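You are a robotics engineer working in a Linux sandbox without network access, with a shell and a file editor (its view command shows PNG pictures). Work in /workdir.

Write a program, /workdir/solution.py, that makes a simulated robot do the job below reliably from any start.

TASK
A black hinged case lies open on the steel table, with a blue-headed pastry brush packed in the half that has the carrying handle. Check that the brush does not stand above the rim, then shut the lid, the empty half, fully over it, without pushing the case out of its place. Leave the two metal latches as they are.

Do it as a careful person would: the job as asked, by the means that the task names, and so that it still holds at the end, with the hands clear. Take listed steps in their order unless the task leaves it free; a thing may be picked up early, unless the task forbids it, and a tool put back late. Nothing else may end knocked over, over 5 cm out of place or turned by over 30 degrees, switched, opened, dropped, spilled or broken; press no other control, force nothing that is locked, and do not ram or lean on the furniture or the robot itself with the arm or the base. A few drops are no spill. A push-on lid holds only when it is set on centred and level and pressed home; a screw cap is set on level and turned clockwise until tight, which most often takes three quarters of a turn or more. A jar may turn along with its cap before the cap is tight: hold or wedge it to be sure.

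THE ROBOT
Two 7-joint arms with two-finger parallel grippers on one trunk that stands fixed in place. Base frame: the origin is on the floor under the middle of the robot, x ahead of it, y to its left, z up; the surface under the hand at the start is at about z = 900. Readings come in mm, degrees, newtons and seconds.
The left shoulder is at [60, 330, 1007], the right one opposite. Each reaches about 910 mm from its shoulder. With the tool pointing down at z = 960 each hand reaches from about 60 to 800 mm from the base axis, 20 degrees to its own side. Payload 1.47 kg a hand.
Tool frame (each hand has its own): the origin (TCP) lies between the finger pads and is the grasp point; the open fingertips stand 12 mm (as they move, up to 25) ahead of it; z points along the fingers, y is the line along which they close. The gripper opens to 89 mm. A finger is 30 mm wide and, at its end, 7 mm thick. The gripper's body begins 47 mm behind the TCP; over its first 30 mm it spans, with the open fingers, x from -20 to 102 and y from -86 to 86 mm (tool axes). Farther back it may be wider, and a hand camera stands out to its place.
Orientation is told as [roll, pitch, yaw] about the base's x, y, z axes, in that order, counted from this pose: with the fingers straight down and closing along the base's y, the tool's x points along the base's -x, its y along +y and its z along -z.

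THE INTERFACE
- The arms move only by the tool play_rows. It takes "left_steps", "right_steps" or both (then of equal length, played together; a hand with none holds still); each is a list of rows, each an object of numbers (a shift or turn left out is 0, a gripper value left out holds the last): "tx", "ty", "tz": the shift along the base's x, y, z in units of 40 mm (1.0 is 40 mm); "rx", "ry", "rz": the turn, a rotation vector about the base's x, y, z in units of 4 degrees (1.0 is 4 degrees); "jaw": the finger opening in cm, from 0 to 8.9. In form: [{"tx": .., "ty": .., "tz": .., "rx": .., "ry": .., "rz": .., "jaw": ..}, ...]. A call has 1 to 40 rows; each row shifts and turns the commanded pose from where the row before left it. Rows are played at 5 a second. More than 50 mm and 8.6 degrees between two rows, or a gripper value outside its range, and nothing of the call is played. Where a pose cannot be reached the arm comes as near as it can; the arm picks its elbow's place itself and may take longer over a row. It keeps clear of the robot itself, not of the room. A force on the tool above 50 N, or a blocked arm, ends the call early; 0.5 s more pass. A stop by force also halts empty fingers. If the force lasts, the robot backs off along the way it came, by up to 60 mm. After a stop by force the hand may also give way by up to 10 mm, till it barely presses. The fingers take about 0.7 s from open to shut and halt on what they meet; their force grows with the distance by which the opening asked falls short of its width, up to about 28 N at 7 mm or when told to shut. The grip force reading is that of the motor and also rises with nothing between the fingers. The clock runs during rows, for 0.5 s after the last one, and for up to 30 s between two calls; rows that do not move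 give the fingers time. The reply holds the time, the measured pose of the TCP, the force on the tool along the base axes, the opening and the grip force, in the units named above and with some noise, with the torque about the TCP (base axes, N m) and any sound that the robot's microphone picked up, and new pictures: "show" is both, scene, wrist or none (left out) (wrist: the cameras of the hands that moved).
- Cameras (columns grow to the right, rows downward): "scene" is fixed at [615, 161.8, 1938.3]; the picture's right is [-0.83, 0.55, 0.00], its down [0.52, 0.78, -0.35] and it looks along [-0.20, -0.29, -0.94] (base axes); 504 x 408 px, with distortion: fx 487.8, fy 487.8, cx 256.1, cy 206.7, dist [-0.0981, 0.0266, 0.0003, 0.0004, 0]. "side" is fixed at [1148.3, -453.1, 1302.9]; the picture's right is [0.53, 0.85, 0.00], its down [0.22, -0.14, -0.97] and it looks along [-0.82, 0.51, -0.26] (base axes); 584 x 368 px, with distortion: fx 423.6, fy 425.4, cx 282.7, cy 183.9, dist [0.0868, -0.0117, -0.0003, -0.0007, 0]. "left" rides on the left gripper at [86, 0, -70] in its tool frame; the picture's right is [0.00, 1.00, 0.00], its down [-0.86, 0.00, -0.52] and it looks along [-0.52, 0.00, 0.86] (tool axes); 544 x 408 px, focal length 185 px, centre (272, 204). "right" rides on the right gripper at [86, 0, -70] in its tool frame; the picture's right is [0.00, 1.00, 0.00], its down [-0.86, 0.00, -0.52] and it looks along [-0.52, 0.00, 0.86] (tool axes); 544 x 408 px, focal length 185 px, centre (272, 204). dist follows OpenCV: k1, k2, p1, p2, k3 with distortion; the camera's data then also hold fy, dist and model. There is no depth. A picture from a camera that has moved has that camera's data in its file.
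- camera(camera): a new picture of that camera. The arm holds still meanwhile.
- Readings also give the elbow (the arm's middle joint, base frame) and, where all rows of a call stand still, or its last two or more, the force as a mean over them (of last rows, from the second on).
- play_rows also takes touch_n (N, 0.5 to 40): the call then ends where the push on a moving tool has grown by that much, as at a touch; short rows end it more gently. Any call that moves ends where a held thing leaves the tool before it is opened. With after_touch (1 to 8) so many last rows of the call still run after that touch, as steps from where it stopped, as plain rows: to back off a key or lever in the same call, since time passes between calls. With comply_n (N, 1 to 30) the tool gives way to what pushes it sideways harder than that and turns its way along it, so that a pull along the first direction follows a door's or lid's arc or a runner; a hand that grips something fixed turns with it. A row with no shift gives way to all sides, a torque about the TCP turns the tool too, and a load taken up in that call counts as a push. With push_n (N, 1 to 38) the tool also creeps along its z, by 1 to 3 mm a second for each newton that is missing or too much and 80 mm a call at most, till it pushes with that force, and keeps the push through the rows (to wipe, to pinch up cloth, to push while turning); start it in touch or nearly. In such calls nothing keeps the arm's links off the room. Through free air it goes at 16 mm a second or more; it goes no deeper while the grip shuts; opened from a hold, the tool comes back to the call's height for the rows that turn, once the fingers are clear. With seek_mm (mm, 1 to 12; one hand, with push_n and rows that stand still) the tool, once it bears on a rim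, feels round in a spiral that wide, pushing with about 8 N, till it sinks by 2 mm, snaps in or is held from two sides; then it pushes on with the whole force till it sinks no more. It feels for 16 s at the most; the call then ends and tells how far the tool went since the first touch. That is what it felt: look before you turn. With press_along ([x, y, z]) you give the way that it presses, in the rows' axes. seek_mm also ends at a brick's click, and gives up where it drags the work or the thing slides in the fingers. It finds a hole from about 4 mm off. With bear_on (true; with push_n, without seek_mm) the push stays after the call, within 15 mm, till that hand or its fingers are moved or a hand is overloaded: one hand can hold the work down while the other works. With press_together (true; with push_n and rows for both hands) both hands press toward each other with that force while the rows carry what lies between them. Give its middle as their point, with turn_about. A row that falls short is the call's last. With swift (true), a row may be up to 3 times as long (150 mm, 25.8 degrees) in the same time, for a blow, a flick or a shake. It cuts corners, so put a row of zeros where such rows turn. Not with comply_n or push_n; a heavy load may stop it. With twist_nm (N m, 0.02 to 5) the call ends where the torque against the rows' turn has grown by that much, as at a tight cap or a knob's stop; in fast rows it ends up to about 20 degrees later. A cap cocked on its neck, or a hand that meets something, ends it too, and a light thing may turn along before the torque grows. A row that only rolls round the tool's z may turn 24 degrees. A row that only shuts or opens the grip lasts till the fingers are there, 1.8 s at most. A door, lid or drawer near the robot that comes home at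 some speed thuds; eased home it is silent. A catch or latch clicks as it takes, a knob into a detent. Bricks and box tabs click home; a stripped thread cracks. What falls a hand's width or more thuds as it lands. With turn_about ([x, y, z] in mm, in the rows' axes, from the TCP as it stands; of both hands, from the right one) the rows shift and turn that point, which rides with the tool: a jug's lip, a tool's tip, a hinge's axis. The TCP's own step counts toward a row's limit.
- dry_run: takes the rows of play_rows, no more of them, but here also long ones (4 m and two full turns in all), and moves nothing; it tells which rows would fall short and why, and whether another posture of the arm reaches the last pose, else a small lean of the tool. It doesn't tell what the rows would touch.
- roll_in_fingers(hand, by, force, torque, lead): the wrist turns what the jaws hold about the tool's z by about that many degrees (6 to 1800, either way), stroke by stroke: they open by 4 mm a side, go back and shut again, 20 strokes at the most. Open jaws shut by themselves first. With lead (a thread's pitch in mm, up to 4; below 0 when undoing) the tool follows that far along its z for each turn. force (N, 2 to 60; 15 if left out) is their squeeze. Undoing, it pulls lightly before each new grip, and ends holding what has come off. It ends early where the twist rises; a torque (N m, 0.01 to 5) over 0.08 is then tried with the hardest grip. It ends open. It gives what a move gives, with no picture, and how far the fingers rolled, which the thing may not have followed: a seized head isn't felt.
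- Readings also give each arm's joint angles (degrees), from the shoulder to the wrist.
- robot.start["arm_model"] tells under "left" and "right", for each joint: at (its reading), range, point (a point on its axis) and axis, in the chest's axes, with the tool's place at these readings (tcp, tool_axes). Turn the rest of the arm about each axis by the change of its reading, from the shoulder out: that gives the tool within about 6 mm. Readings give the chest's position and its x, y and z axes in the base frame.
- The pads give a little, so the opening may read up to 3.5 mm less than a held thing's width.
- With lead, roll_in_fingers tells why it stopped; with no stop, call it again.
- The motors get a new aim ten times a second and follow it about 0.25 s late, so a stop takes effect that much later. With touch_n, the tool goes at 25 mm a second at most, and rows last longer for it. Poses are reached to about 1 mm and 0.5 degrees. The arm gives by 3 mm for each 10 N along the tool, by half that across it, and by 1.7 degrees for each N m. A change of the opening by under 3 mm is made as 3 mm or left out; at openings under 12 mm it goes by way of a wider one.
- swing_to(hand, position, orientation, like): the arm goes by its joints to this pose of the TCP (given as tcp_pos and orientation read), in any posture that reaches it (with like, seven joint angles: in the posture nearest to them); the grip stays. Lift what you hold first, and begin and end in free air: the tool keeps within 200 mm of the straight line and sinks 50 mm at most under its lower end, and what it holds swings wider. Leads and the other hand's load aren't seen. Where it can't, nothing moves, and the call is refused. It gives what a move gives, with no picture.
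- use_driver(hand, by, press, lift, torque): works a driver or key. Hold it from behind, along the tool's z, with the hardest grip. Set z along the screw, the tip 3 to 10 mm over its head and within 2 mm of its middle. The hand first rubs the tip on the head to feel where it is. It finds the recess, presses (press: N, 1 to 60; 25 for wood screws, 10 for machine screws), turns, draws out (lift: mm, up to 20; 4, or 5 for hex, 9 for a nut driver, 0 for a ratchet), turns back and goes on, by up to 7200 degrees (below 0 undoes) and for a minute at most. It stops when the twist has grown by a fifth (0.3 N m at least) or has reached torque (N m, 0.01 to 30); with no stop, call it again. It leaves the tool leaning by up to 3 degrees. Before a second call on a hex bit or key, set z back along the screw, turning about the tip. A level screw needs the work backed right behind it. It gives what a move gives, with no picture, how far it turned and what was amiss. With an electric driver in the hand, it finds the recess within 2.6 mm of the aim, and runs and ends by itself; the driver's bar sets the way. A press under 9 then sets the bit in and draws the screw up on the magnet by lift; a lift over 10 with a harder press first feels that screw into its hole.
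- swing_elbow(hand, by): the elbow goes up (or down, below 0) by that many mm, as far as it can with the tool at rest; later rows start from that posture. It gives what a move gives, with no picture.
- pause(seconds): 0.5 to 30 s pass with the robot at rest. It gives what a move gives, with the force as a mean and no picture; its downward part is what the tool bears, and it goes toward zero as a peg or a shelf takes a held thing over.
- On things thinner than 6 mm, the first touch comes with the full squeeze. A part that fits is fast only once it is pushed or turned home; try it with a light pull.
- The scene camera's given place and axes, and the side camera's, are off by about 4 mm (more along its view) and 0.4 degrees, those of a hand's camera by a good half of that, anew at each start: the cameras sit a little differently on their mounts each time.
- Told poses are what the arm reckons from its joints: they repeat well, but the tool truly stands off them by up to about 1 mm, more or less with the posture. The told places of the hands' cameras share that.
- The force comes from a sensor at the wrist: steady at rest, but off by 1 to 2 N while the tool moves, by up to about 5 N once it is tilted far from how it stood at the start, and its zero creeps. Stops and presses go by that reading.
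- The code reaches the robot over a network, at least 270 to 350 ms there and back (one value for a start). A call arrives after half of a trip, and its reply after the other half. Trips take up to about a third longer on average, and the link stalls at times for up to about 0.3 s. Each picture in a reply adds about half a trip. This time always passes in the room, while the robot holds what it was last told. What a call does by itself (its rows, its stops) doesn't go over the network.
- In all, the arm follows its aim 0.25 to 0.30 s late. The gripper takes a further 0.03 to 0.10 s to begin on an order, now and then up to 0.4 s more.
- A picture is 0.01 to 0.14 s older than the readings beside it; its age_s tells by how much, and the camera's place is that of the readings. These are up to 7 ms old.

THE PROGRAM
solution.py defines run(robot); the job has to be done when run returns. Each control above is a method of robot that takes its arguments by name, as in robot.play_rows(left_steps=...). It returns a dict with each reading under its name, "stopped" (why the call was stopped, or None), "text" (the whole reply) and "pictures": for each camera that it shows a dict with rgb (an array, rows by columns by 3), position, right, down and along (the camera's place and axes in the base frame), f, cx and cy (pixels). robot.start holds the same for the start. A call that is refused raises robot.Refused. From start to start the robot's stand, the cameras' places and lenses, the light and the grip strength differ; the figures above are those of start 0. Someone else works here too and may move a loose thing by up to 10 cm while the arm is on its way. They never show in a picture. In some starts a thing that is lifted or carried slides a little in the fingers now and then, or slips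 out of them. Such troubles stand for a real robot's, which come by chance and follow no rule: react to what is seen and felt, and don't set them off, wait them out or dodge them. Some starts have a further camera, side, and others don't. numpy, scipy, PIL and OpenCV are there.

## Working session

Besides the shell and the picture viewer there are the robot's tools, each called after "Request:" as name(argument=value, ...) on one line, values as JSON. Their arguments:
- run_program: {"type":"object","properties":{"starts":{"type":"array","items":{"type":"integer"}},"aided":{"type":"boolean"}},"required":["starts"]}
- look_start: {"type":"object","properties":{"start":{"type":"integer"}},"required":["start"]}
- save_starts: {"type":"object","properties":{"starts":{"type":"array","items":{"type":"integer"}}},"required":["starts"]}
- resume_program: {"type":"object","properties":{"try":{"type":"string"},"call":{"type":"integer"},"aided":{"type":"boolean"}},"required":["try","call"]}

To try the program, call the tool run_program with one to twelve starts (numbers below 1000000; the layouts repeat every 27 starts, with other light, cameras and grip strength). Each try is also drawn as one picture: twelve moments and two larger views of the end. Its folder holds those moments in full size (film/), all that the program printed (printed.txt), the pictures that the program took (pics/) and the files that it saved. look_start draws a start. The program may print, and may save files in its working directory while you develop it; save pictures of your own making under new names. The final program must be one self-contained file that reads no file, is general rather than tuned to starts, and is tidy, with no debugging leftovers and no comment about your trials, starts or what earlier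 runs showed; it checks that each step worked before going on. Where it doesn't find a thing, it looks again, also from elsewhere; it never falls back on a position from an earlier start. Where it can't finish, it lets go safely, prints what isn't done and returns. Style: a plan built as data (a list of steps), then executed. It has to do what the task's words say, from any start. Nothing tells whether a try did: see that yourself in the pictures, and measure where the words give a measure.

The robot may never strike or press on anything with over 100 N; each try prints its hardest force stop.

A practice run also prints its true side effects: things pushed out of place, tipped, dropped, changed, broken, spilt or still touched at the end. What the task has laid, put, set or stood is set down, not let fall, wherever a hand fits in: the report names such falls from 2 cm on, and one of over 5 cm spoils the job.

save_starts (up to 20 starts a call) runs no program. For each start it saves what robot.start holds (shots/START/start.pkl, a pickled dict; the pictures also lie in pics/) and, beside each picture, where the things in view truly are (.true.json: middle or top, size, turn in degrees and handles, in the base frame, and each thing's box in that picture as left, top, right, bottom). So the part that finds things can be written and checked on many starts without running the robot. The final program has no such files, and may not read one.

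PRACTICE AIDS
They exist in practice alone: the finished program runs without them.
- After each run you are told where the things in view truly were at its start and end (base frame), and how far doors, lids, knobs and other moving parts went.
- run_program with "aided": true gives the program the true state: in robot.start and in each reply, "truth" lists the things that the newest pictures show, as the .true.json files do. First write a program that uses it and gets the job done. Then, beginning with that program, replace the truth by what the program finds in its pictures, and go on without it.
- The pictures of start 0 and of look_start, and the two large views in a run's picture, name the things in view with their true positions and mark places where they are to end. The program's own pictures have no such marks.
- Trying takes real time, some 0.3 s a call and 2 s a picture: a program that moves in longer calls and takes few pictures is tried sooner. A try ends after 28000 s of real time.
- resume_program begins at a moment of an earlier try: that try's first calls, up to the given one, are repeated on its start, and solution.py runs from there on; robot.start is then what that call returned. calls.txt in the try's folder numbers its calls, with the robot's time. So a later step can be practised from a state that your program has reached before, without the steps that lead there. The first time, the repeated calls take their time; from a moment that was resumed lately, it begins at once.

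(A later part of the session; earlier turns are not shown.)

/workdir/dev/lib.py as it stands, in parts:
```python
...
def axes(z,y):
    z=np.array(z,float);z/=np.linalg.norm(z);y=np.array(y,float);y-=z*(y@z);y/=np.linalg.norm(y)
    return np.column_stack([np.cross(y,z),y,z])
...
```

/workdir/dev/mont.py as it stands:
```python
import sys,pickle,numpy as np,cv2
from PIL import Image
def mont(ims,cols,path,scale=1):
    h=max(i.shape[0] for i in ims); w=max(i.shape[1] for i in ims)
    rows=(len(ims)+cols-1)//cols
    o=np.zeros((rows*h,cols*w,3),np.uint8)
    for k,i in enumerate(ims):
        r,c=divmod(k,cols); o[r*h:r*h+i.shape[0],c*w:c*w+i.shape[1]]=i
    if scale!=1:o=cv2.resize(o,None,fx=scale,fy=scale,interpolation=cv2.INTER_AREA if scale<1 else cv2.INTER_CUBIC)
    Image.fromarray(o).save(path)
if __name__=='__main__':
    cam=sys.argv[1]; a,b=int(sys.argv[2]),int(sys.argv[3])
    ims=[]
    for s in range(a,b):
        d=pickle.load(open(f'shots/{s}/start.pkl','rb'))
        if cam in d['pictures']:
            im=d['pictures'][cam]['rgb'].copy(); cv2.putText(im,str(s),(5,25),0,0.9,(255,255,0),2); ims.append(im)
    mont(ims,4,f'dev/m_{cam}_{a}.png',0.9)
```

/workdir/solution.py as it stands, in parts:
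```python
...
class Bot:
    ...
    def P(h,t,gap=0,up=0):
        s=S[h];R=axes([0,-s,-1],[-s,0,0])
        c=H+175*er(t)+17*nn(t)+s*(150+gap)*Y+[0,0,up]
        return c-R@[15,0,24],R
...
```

View /workdir/dev/a.png

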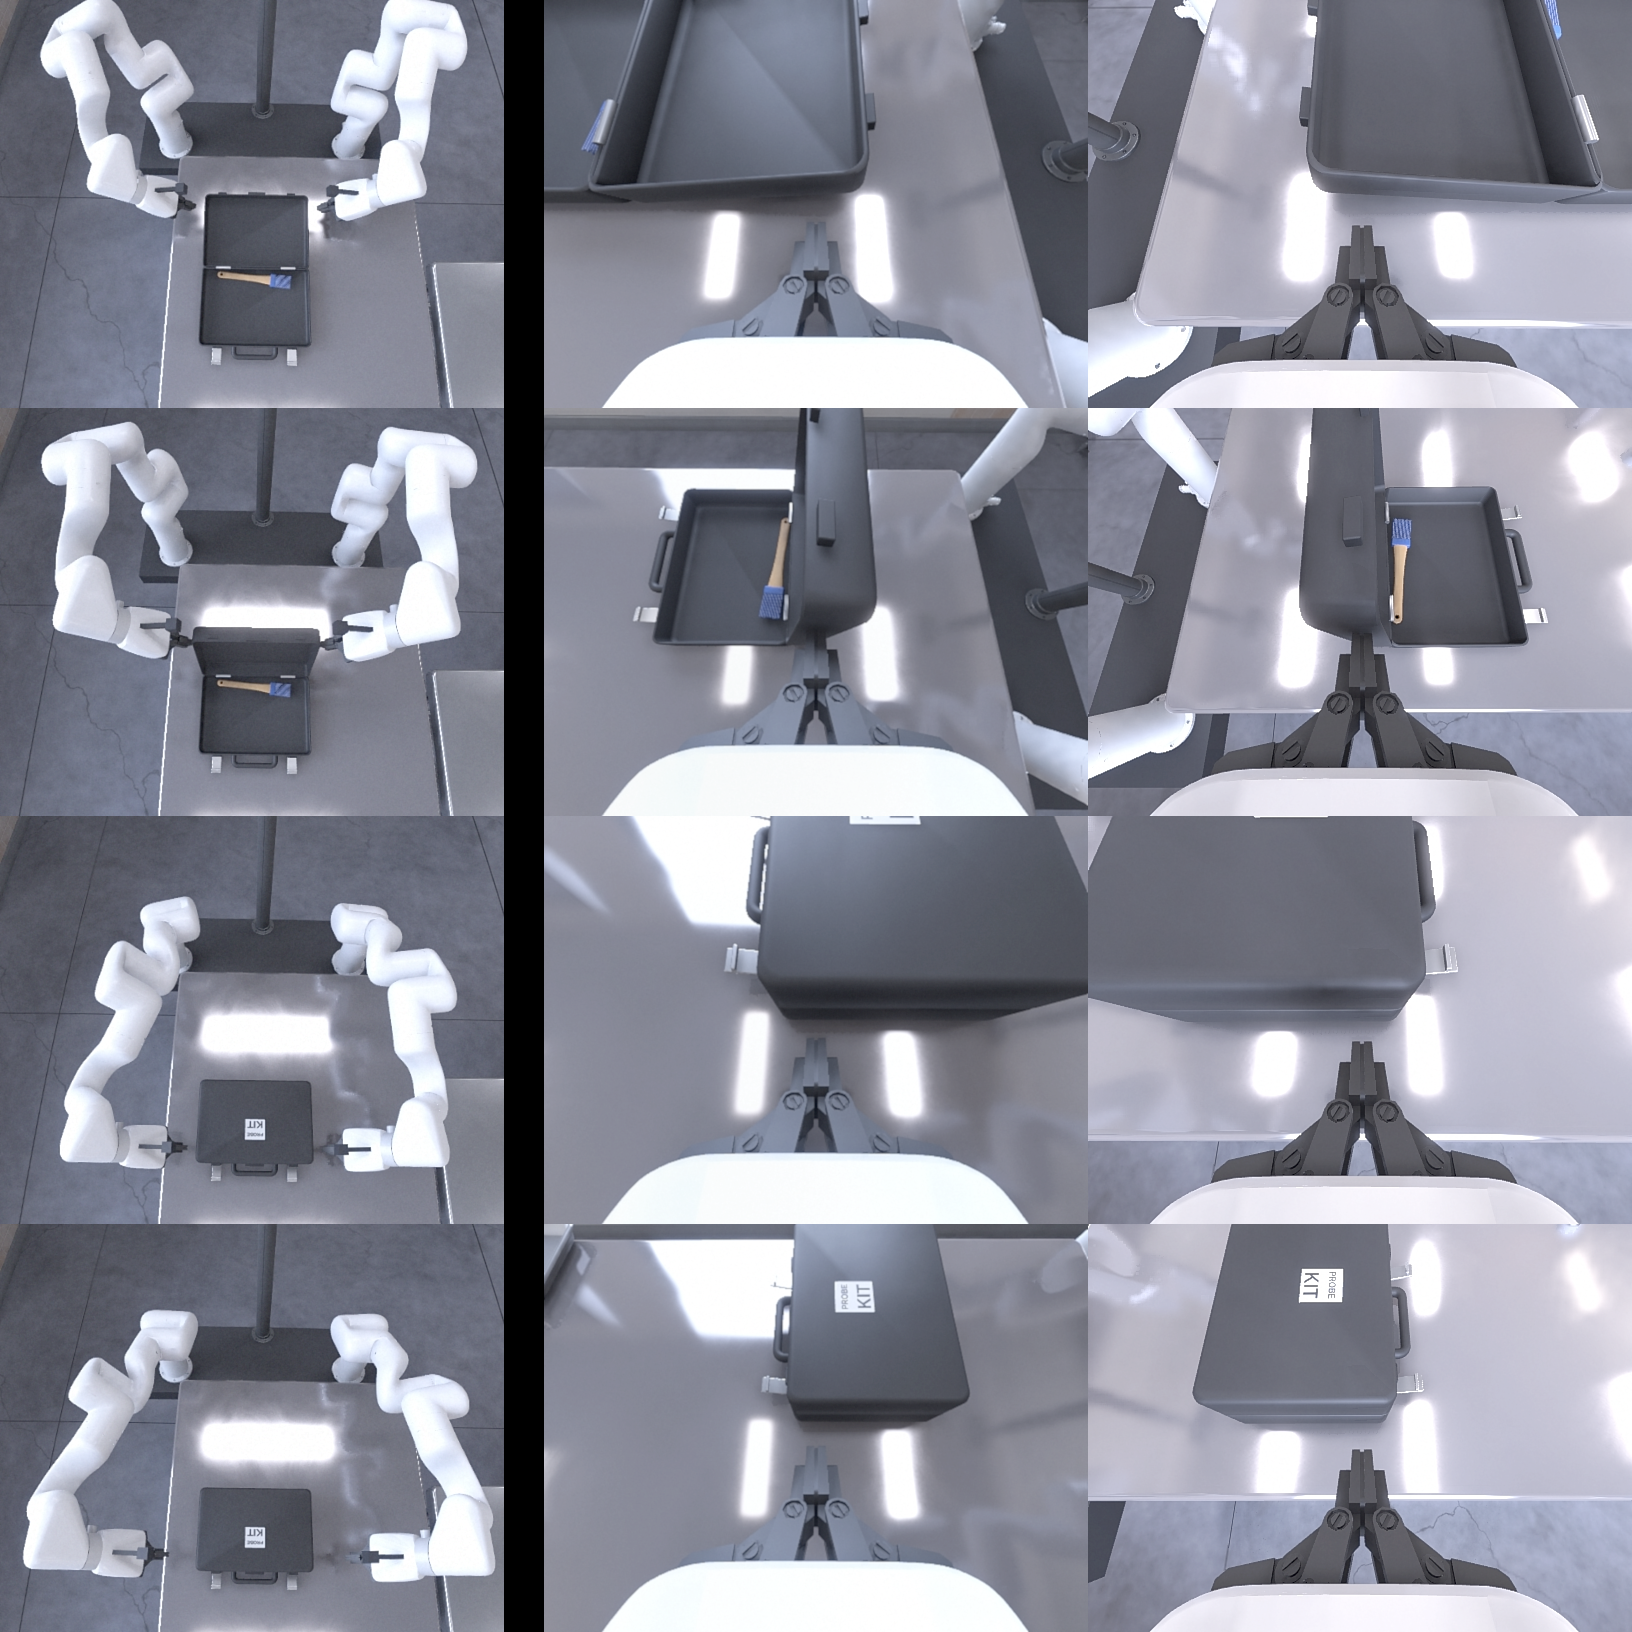

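```bash
cd /workdir; cat > dev/see.py <<'E'
import numpy as np, cv2
from dataclasses import dataclass, replace
from scipy.ndimage import map_coordinates
from scipy.spatial.transform import Rotation

TABLE_Z = 900.0
D = dict(L=210., W=150., base=43., lid=34., rad=14., x0=0., bev=4., lip=10.)


@dataclass(frozen=True)
class Case:
    x: float
    y: float
    z: float
    yaw: float
    lid: float

    def place(self, points, on_lid=False):
        turn = Rotation.from_euler("yz", [-self.lid if on_lid else 0.0, self.yaw], degrees=True)
        return turn.apply(points) + [self.x, self.y, self.z]


def ring(x0, x1, half, radius, z):
    points = []
    for k, (x, y) in enumerate([(x1 - radius, half - radius), (x0 + radius, half - radius),
                                (x0 + radius, radius - half), (x1 - radius, radius - half)]):
        for a in np.radians(90 * k + np.linspace(0, 90, 5)):
            points.append([x + radius * np.cos(a), y + radius * np.sin(a), z])
    return points


def shell(depth):
    b = D['bev']; s = np.sign(depth)
    return np.array(ring(D['x0'], D['L'], D['W'], D['rad'], 0) + ring(D['x0'], D['L'], D['W'], D['rad'], depth - s * b)
                    + ring(D['x0'] + b, D['L'] - b, D['W'] - b, D['rad'] - b, depth))


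def block(xs, ys, zs):
    return np.array([[x, y, z] for x in xs for y in ys for z in zs], float)


def parts():
    L = D['L']
    return [(shell(-D['base']), False, True), (shell(D['lid']), True, True),
            (block((L, L + 14), (-29, 29), (1, 9)), True, False),
            (block((L, L + 12), (83, 117), (5, 19)), True, False),
            (block((L, L + 12), (-117, -83), (5, 19)), True, False),
            (block((L, L + 38), (-62, 62), (-21, -5)), False, False),
            (block((L, L + 45), (84, 116), (-22, -8)), False, False),
            (block((L, L + 45), (-116, -84), (-22, -8)), False, False)]


class View:
    def __init__(self, picture):
        self.rgb = picture["rgb"][..., :3].astype(np.float32)
        self.grey = cv2.GaussianBlur(self.rgb.mean(axis=2), (0, 0), 0.7)
        self.origin = np.array(picture["position"], float)
        self.axes = np.array([picture[k] for k in ("right", "down", "along")], float)
        self.focal = np.array([picture["f"], picture.get("fy", picture["f"])], float)
        self.centre = np.array([picture["cx"], picture["cy"]], float) - 0.5
        self.dist = np.array(picture.get("dist", np.zeros(5)), float)

    def depth(self, points):
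        return (points - self.origin) @ self.axes[2]

    def project(self, points):
        local = (points - self.origin) @ self.axes.T
        flat = local[..., :2] / np.maximum(local[..., 2:], 1.0)
        x, y = flat[..., 0], flat[..., 1]
        k1, k2, p1, p2, k3 = self.dist
        r2 = np.minimum(x * x + y * y, 1.5)
        gain = 1 + r2 * (k1 + r2 * (k2 + r2 * k3))
        bent = np.stack([x * gain + 2 * p1 * x * y + p2 * (r2 + 2 * x * x),
                         y * gain + 2 * p2 * x * y + p1 * (r2 + 2 * y * y)], axis=-1)
        return bent * self.focal + self.centre

    def sample(self, image, pixels):
        return map_coordinates(image, [pixels[..., 1], pixels[..., 0]], order=1, cval=np.nan)


def outline(case, view):
    PARTS = parts()
    shapes = []
    for corners, on_lid, _ in PARTS:
        pixels = view.project(case.place(corners, on_lid)).astype(np.float32)
        order = cv2.convexHull(pixels, returnPoints=False)[:, 0]
        shapes.append((order, pixels[order]))
    out = []
    for k, (corners, on_lid, used) in enumerate(PARTS):
        if not used:
            continue
        order = shapes[k][0]
        for i, j in zip(order, np.roll(order, -1)):
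            a, b = corners[i], corners[j]
            count = int(np.linalg.norm(b - a) // 9)
            if not count: continue
            points = a + (b - a) * ((np.arange(count) + 0.5) / count)[:, None]
            world = case.place(points, on_lid)
            pixels = view.project(world)
            along = view.project(case.place(points + 0.01 * (b - a), on_lid)) - pixels
            normals = along[:, ::-1] * [1, -1] / (np.linalg.norm(along, axis=1, keepdims=True) + 1e-9)
            for p, w, px, n, ij in zip(points, world, pixels, normals, (np.arange(count) + 0.5) / count):
                if view.depth(w) > 30 and all(cv2.pointPolygonTest(hull, tuple(px + n), True) < -1.5
                       for m, (_, hull) in enumerate(shapes) if m != k):
                    out.append((*p, on_lid, *px, *n, view.depth(w), i, j, ij))
    return np.array(out).reshape(-1, 12)


def edges(case, view, reach):
    o = outline(case, view)
    h, w = view.grey.shape
    o = o[(o[:, 4] > 4) & (o[:, 4] < w - 5) & (o[:, 5] > 4) & (o[:, 5] < h - 5)]
    if not len(o): return o, np.zeros((0, 2)), np.zeros(0, bool)
    px, n = o[:, 4:6], o[:, 6:8]
    span = np.maximum(reach * view.focal[0] / o[:, 8], 2.5)
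    offs = np.arange(-np.ceil(span.max()) - 1, np.ceil(span.max()) + 1.1, 0.5)
    t = n[:, ::-1] * [1, -1]
    prof = np.mean([view.sample(view.grey, px[:, None] + offs[None, :, None] * n[:, None] + s * t[:, None])
                    for s in (-1.5, 0, 1.5)], axis=0)
    rise = np.nan_to_num((prof[:, 4:] - prof[:, :-4]))
    rel = np.nan_to_num(rise / (prof[:, 4:] + prof[:, :-4] + 10))
    offs = offs[2:-2]
    rel[np.abs(offs)[None] > span[:, None]] = -1
    peak = np.zeros_like(rise, bool)
    peak[:, 1:-1] = (rise[:, 1:-1] >= rise[:, :-2]) & (rise[:, 1:-1] > rise[:, 2:])
    score = np.where(peak, rel, -1)
    k = score.argmax(axis=1).clip(1, len(offs) - 2); r = np.arange(len(o))
    a, b, c = rise[r, k - 1], rise[r, k], rise[r, k + 1]
    off = offs[k] + 0.25 * ((a - c) / np.minimum(a - 2 * b + c, -1e-6)).clip(-1, 1)
    return o, px + off[:, None] * n, score[r, k] > 0.05
E
cat > dev/cal.py <<'E'
import sys;sys.path.insert(0,'dev')
from see import *
import see,pickle,json
from scipy.optimize import least_squares
data=[]
for s in range(40):
    d=pickle.load(open(f'shots/{s}/start.pkl','rb'));t=json.load(open(f'shots/{s}/pics/000_scene.true.json'))['things'][0]
    for c in('scene','left','right','side'):data.append((c,Case(*t['pivot'],0,170),View(d['pictures'][c])))
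for tag,r in pickle.load(open('runs/006_start1/log.pkl','rb')):
    t=[x for x in r['truth'] if 'lid' in x['name']][0]
    for c,p in r['pictures'].items():data.append((c,Case(565.3,-20,943,0,t['now']),View(p)))
keys=['L','W','base','lid','x0','bev']
for reach in(8,5,4):
    E=[(c,case,v,*edges(case,v,reach)) for c,case,v in data]
    def res(p):
        D.update(dict(zip(keys,p)));P=parts();out=[]
        for c,case,v,o,px,ok in E:
            o=o[ok];px=px[ok];lid=o[:,3]>0;i=o[:,9].astype(int);j=o[:,10].astype(int)
            A=np.array([case.place(P[0][0]),case.place(P[1][0],True)])
            w=A[lid*1,i]*(1-o[:,11:])+A[lid*1,j]*o[:,11:]
            sh=p[len(keys):len(keys)+2] if c in('left','right') else p[len(keys)+2:]
            out.append(((v.project(w)+sh-px)*o[:,6:8]).sum(1)*o[:,8]/v.focal[0])
        return np.concatenate(out)
    r=least_squares(res,[D[k] for k in keys]+[0]*4,loss='cauchy',f_scale=2,diff_step=None,x_scale=1);res(r.x)
    print(dict(zip(keys,r.x.round(1))),r.x[len(keys):].round(2),np.median(abs(r.fun)))
from mont import mont
ims=[]
for k in (0,2,68,161,162,-2):
    c,case,v,o,px,ok=E[k];im=cv2.resize((255*(v.rgb/255)**.7).astype(np.uint8),None,fx=1.2,fy=1.2)
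    for p,q,g in zip(o[:,4:6],px,ok):
        cv2.circle(im,tuple(((p+.5)*1.2-.5).round().astype(int).tolist()),1,(0,255,0) if g else (255,0,0),-1)
    ims.append(im)
mont(ims,3,'dev/a.png')
E
time python3 dev/cal.py
```

```text
{'L': np.float64(208.8), 'W': np.float64(148.8), 'base': np.float64(44.2), 'lid': np.float64(40.4), 'x0': np.float64(-3.7), 'bev': np.float64(3.9)} [ 0.25 -0.64  0.59  0.7 ] 2.185983605018225
{'L': np.float64(208.6), 'W': np.float64(148.7), 'base': np.float64(43.2), 'lid': np.float64(40.6), 'x0': np.float64(-3.4), 'bev': np.float64(2.8)} [ 0.24 -0.56  0.56  0.75] 2.083560389169209
{'L': np.float64(208.6), 'W': np.float64(148.7), 'base': np.float64(43.2), 'lid': np.float64(40.6), 'x0': np.float64(-3.3), 'bev': np.float64(2.6)} [ 0.24 -0.53  0.56  0.74] 2.0752686829828764
real	0m41.757s
user	0m42.950s
sys	0m1.767s
```

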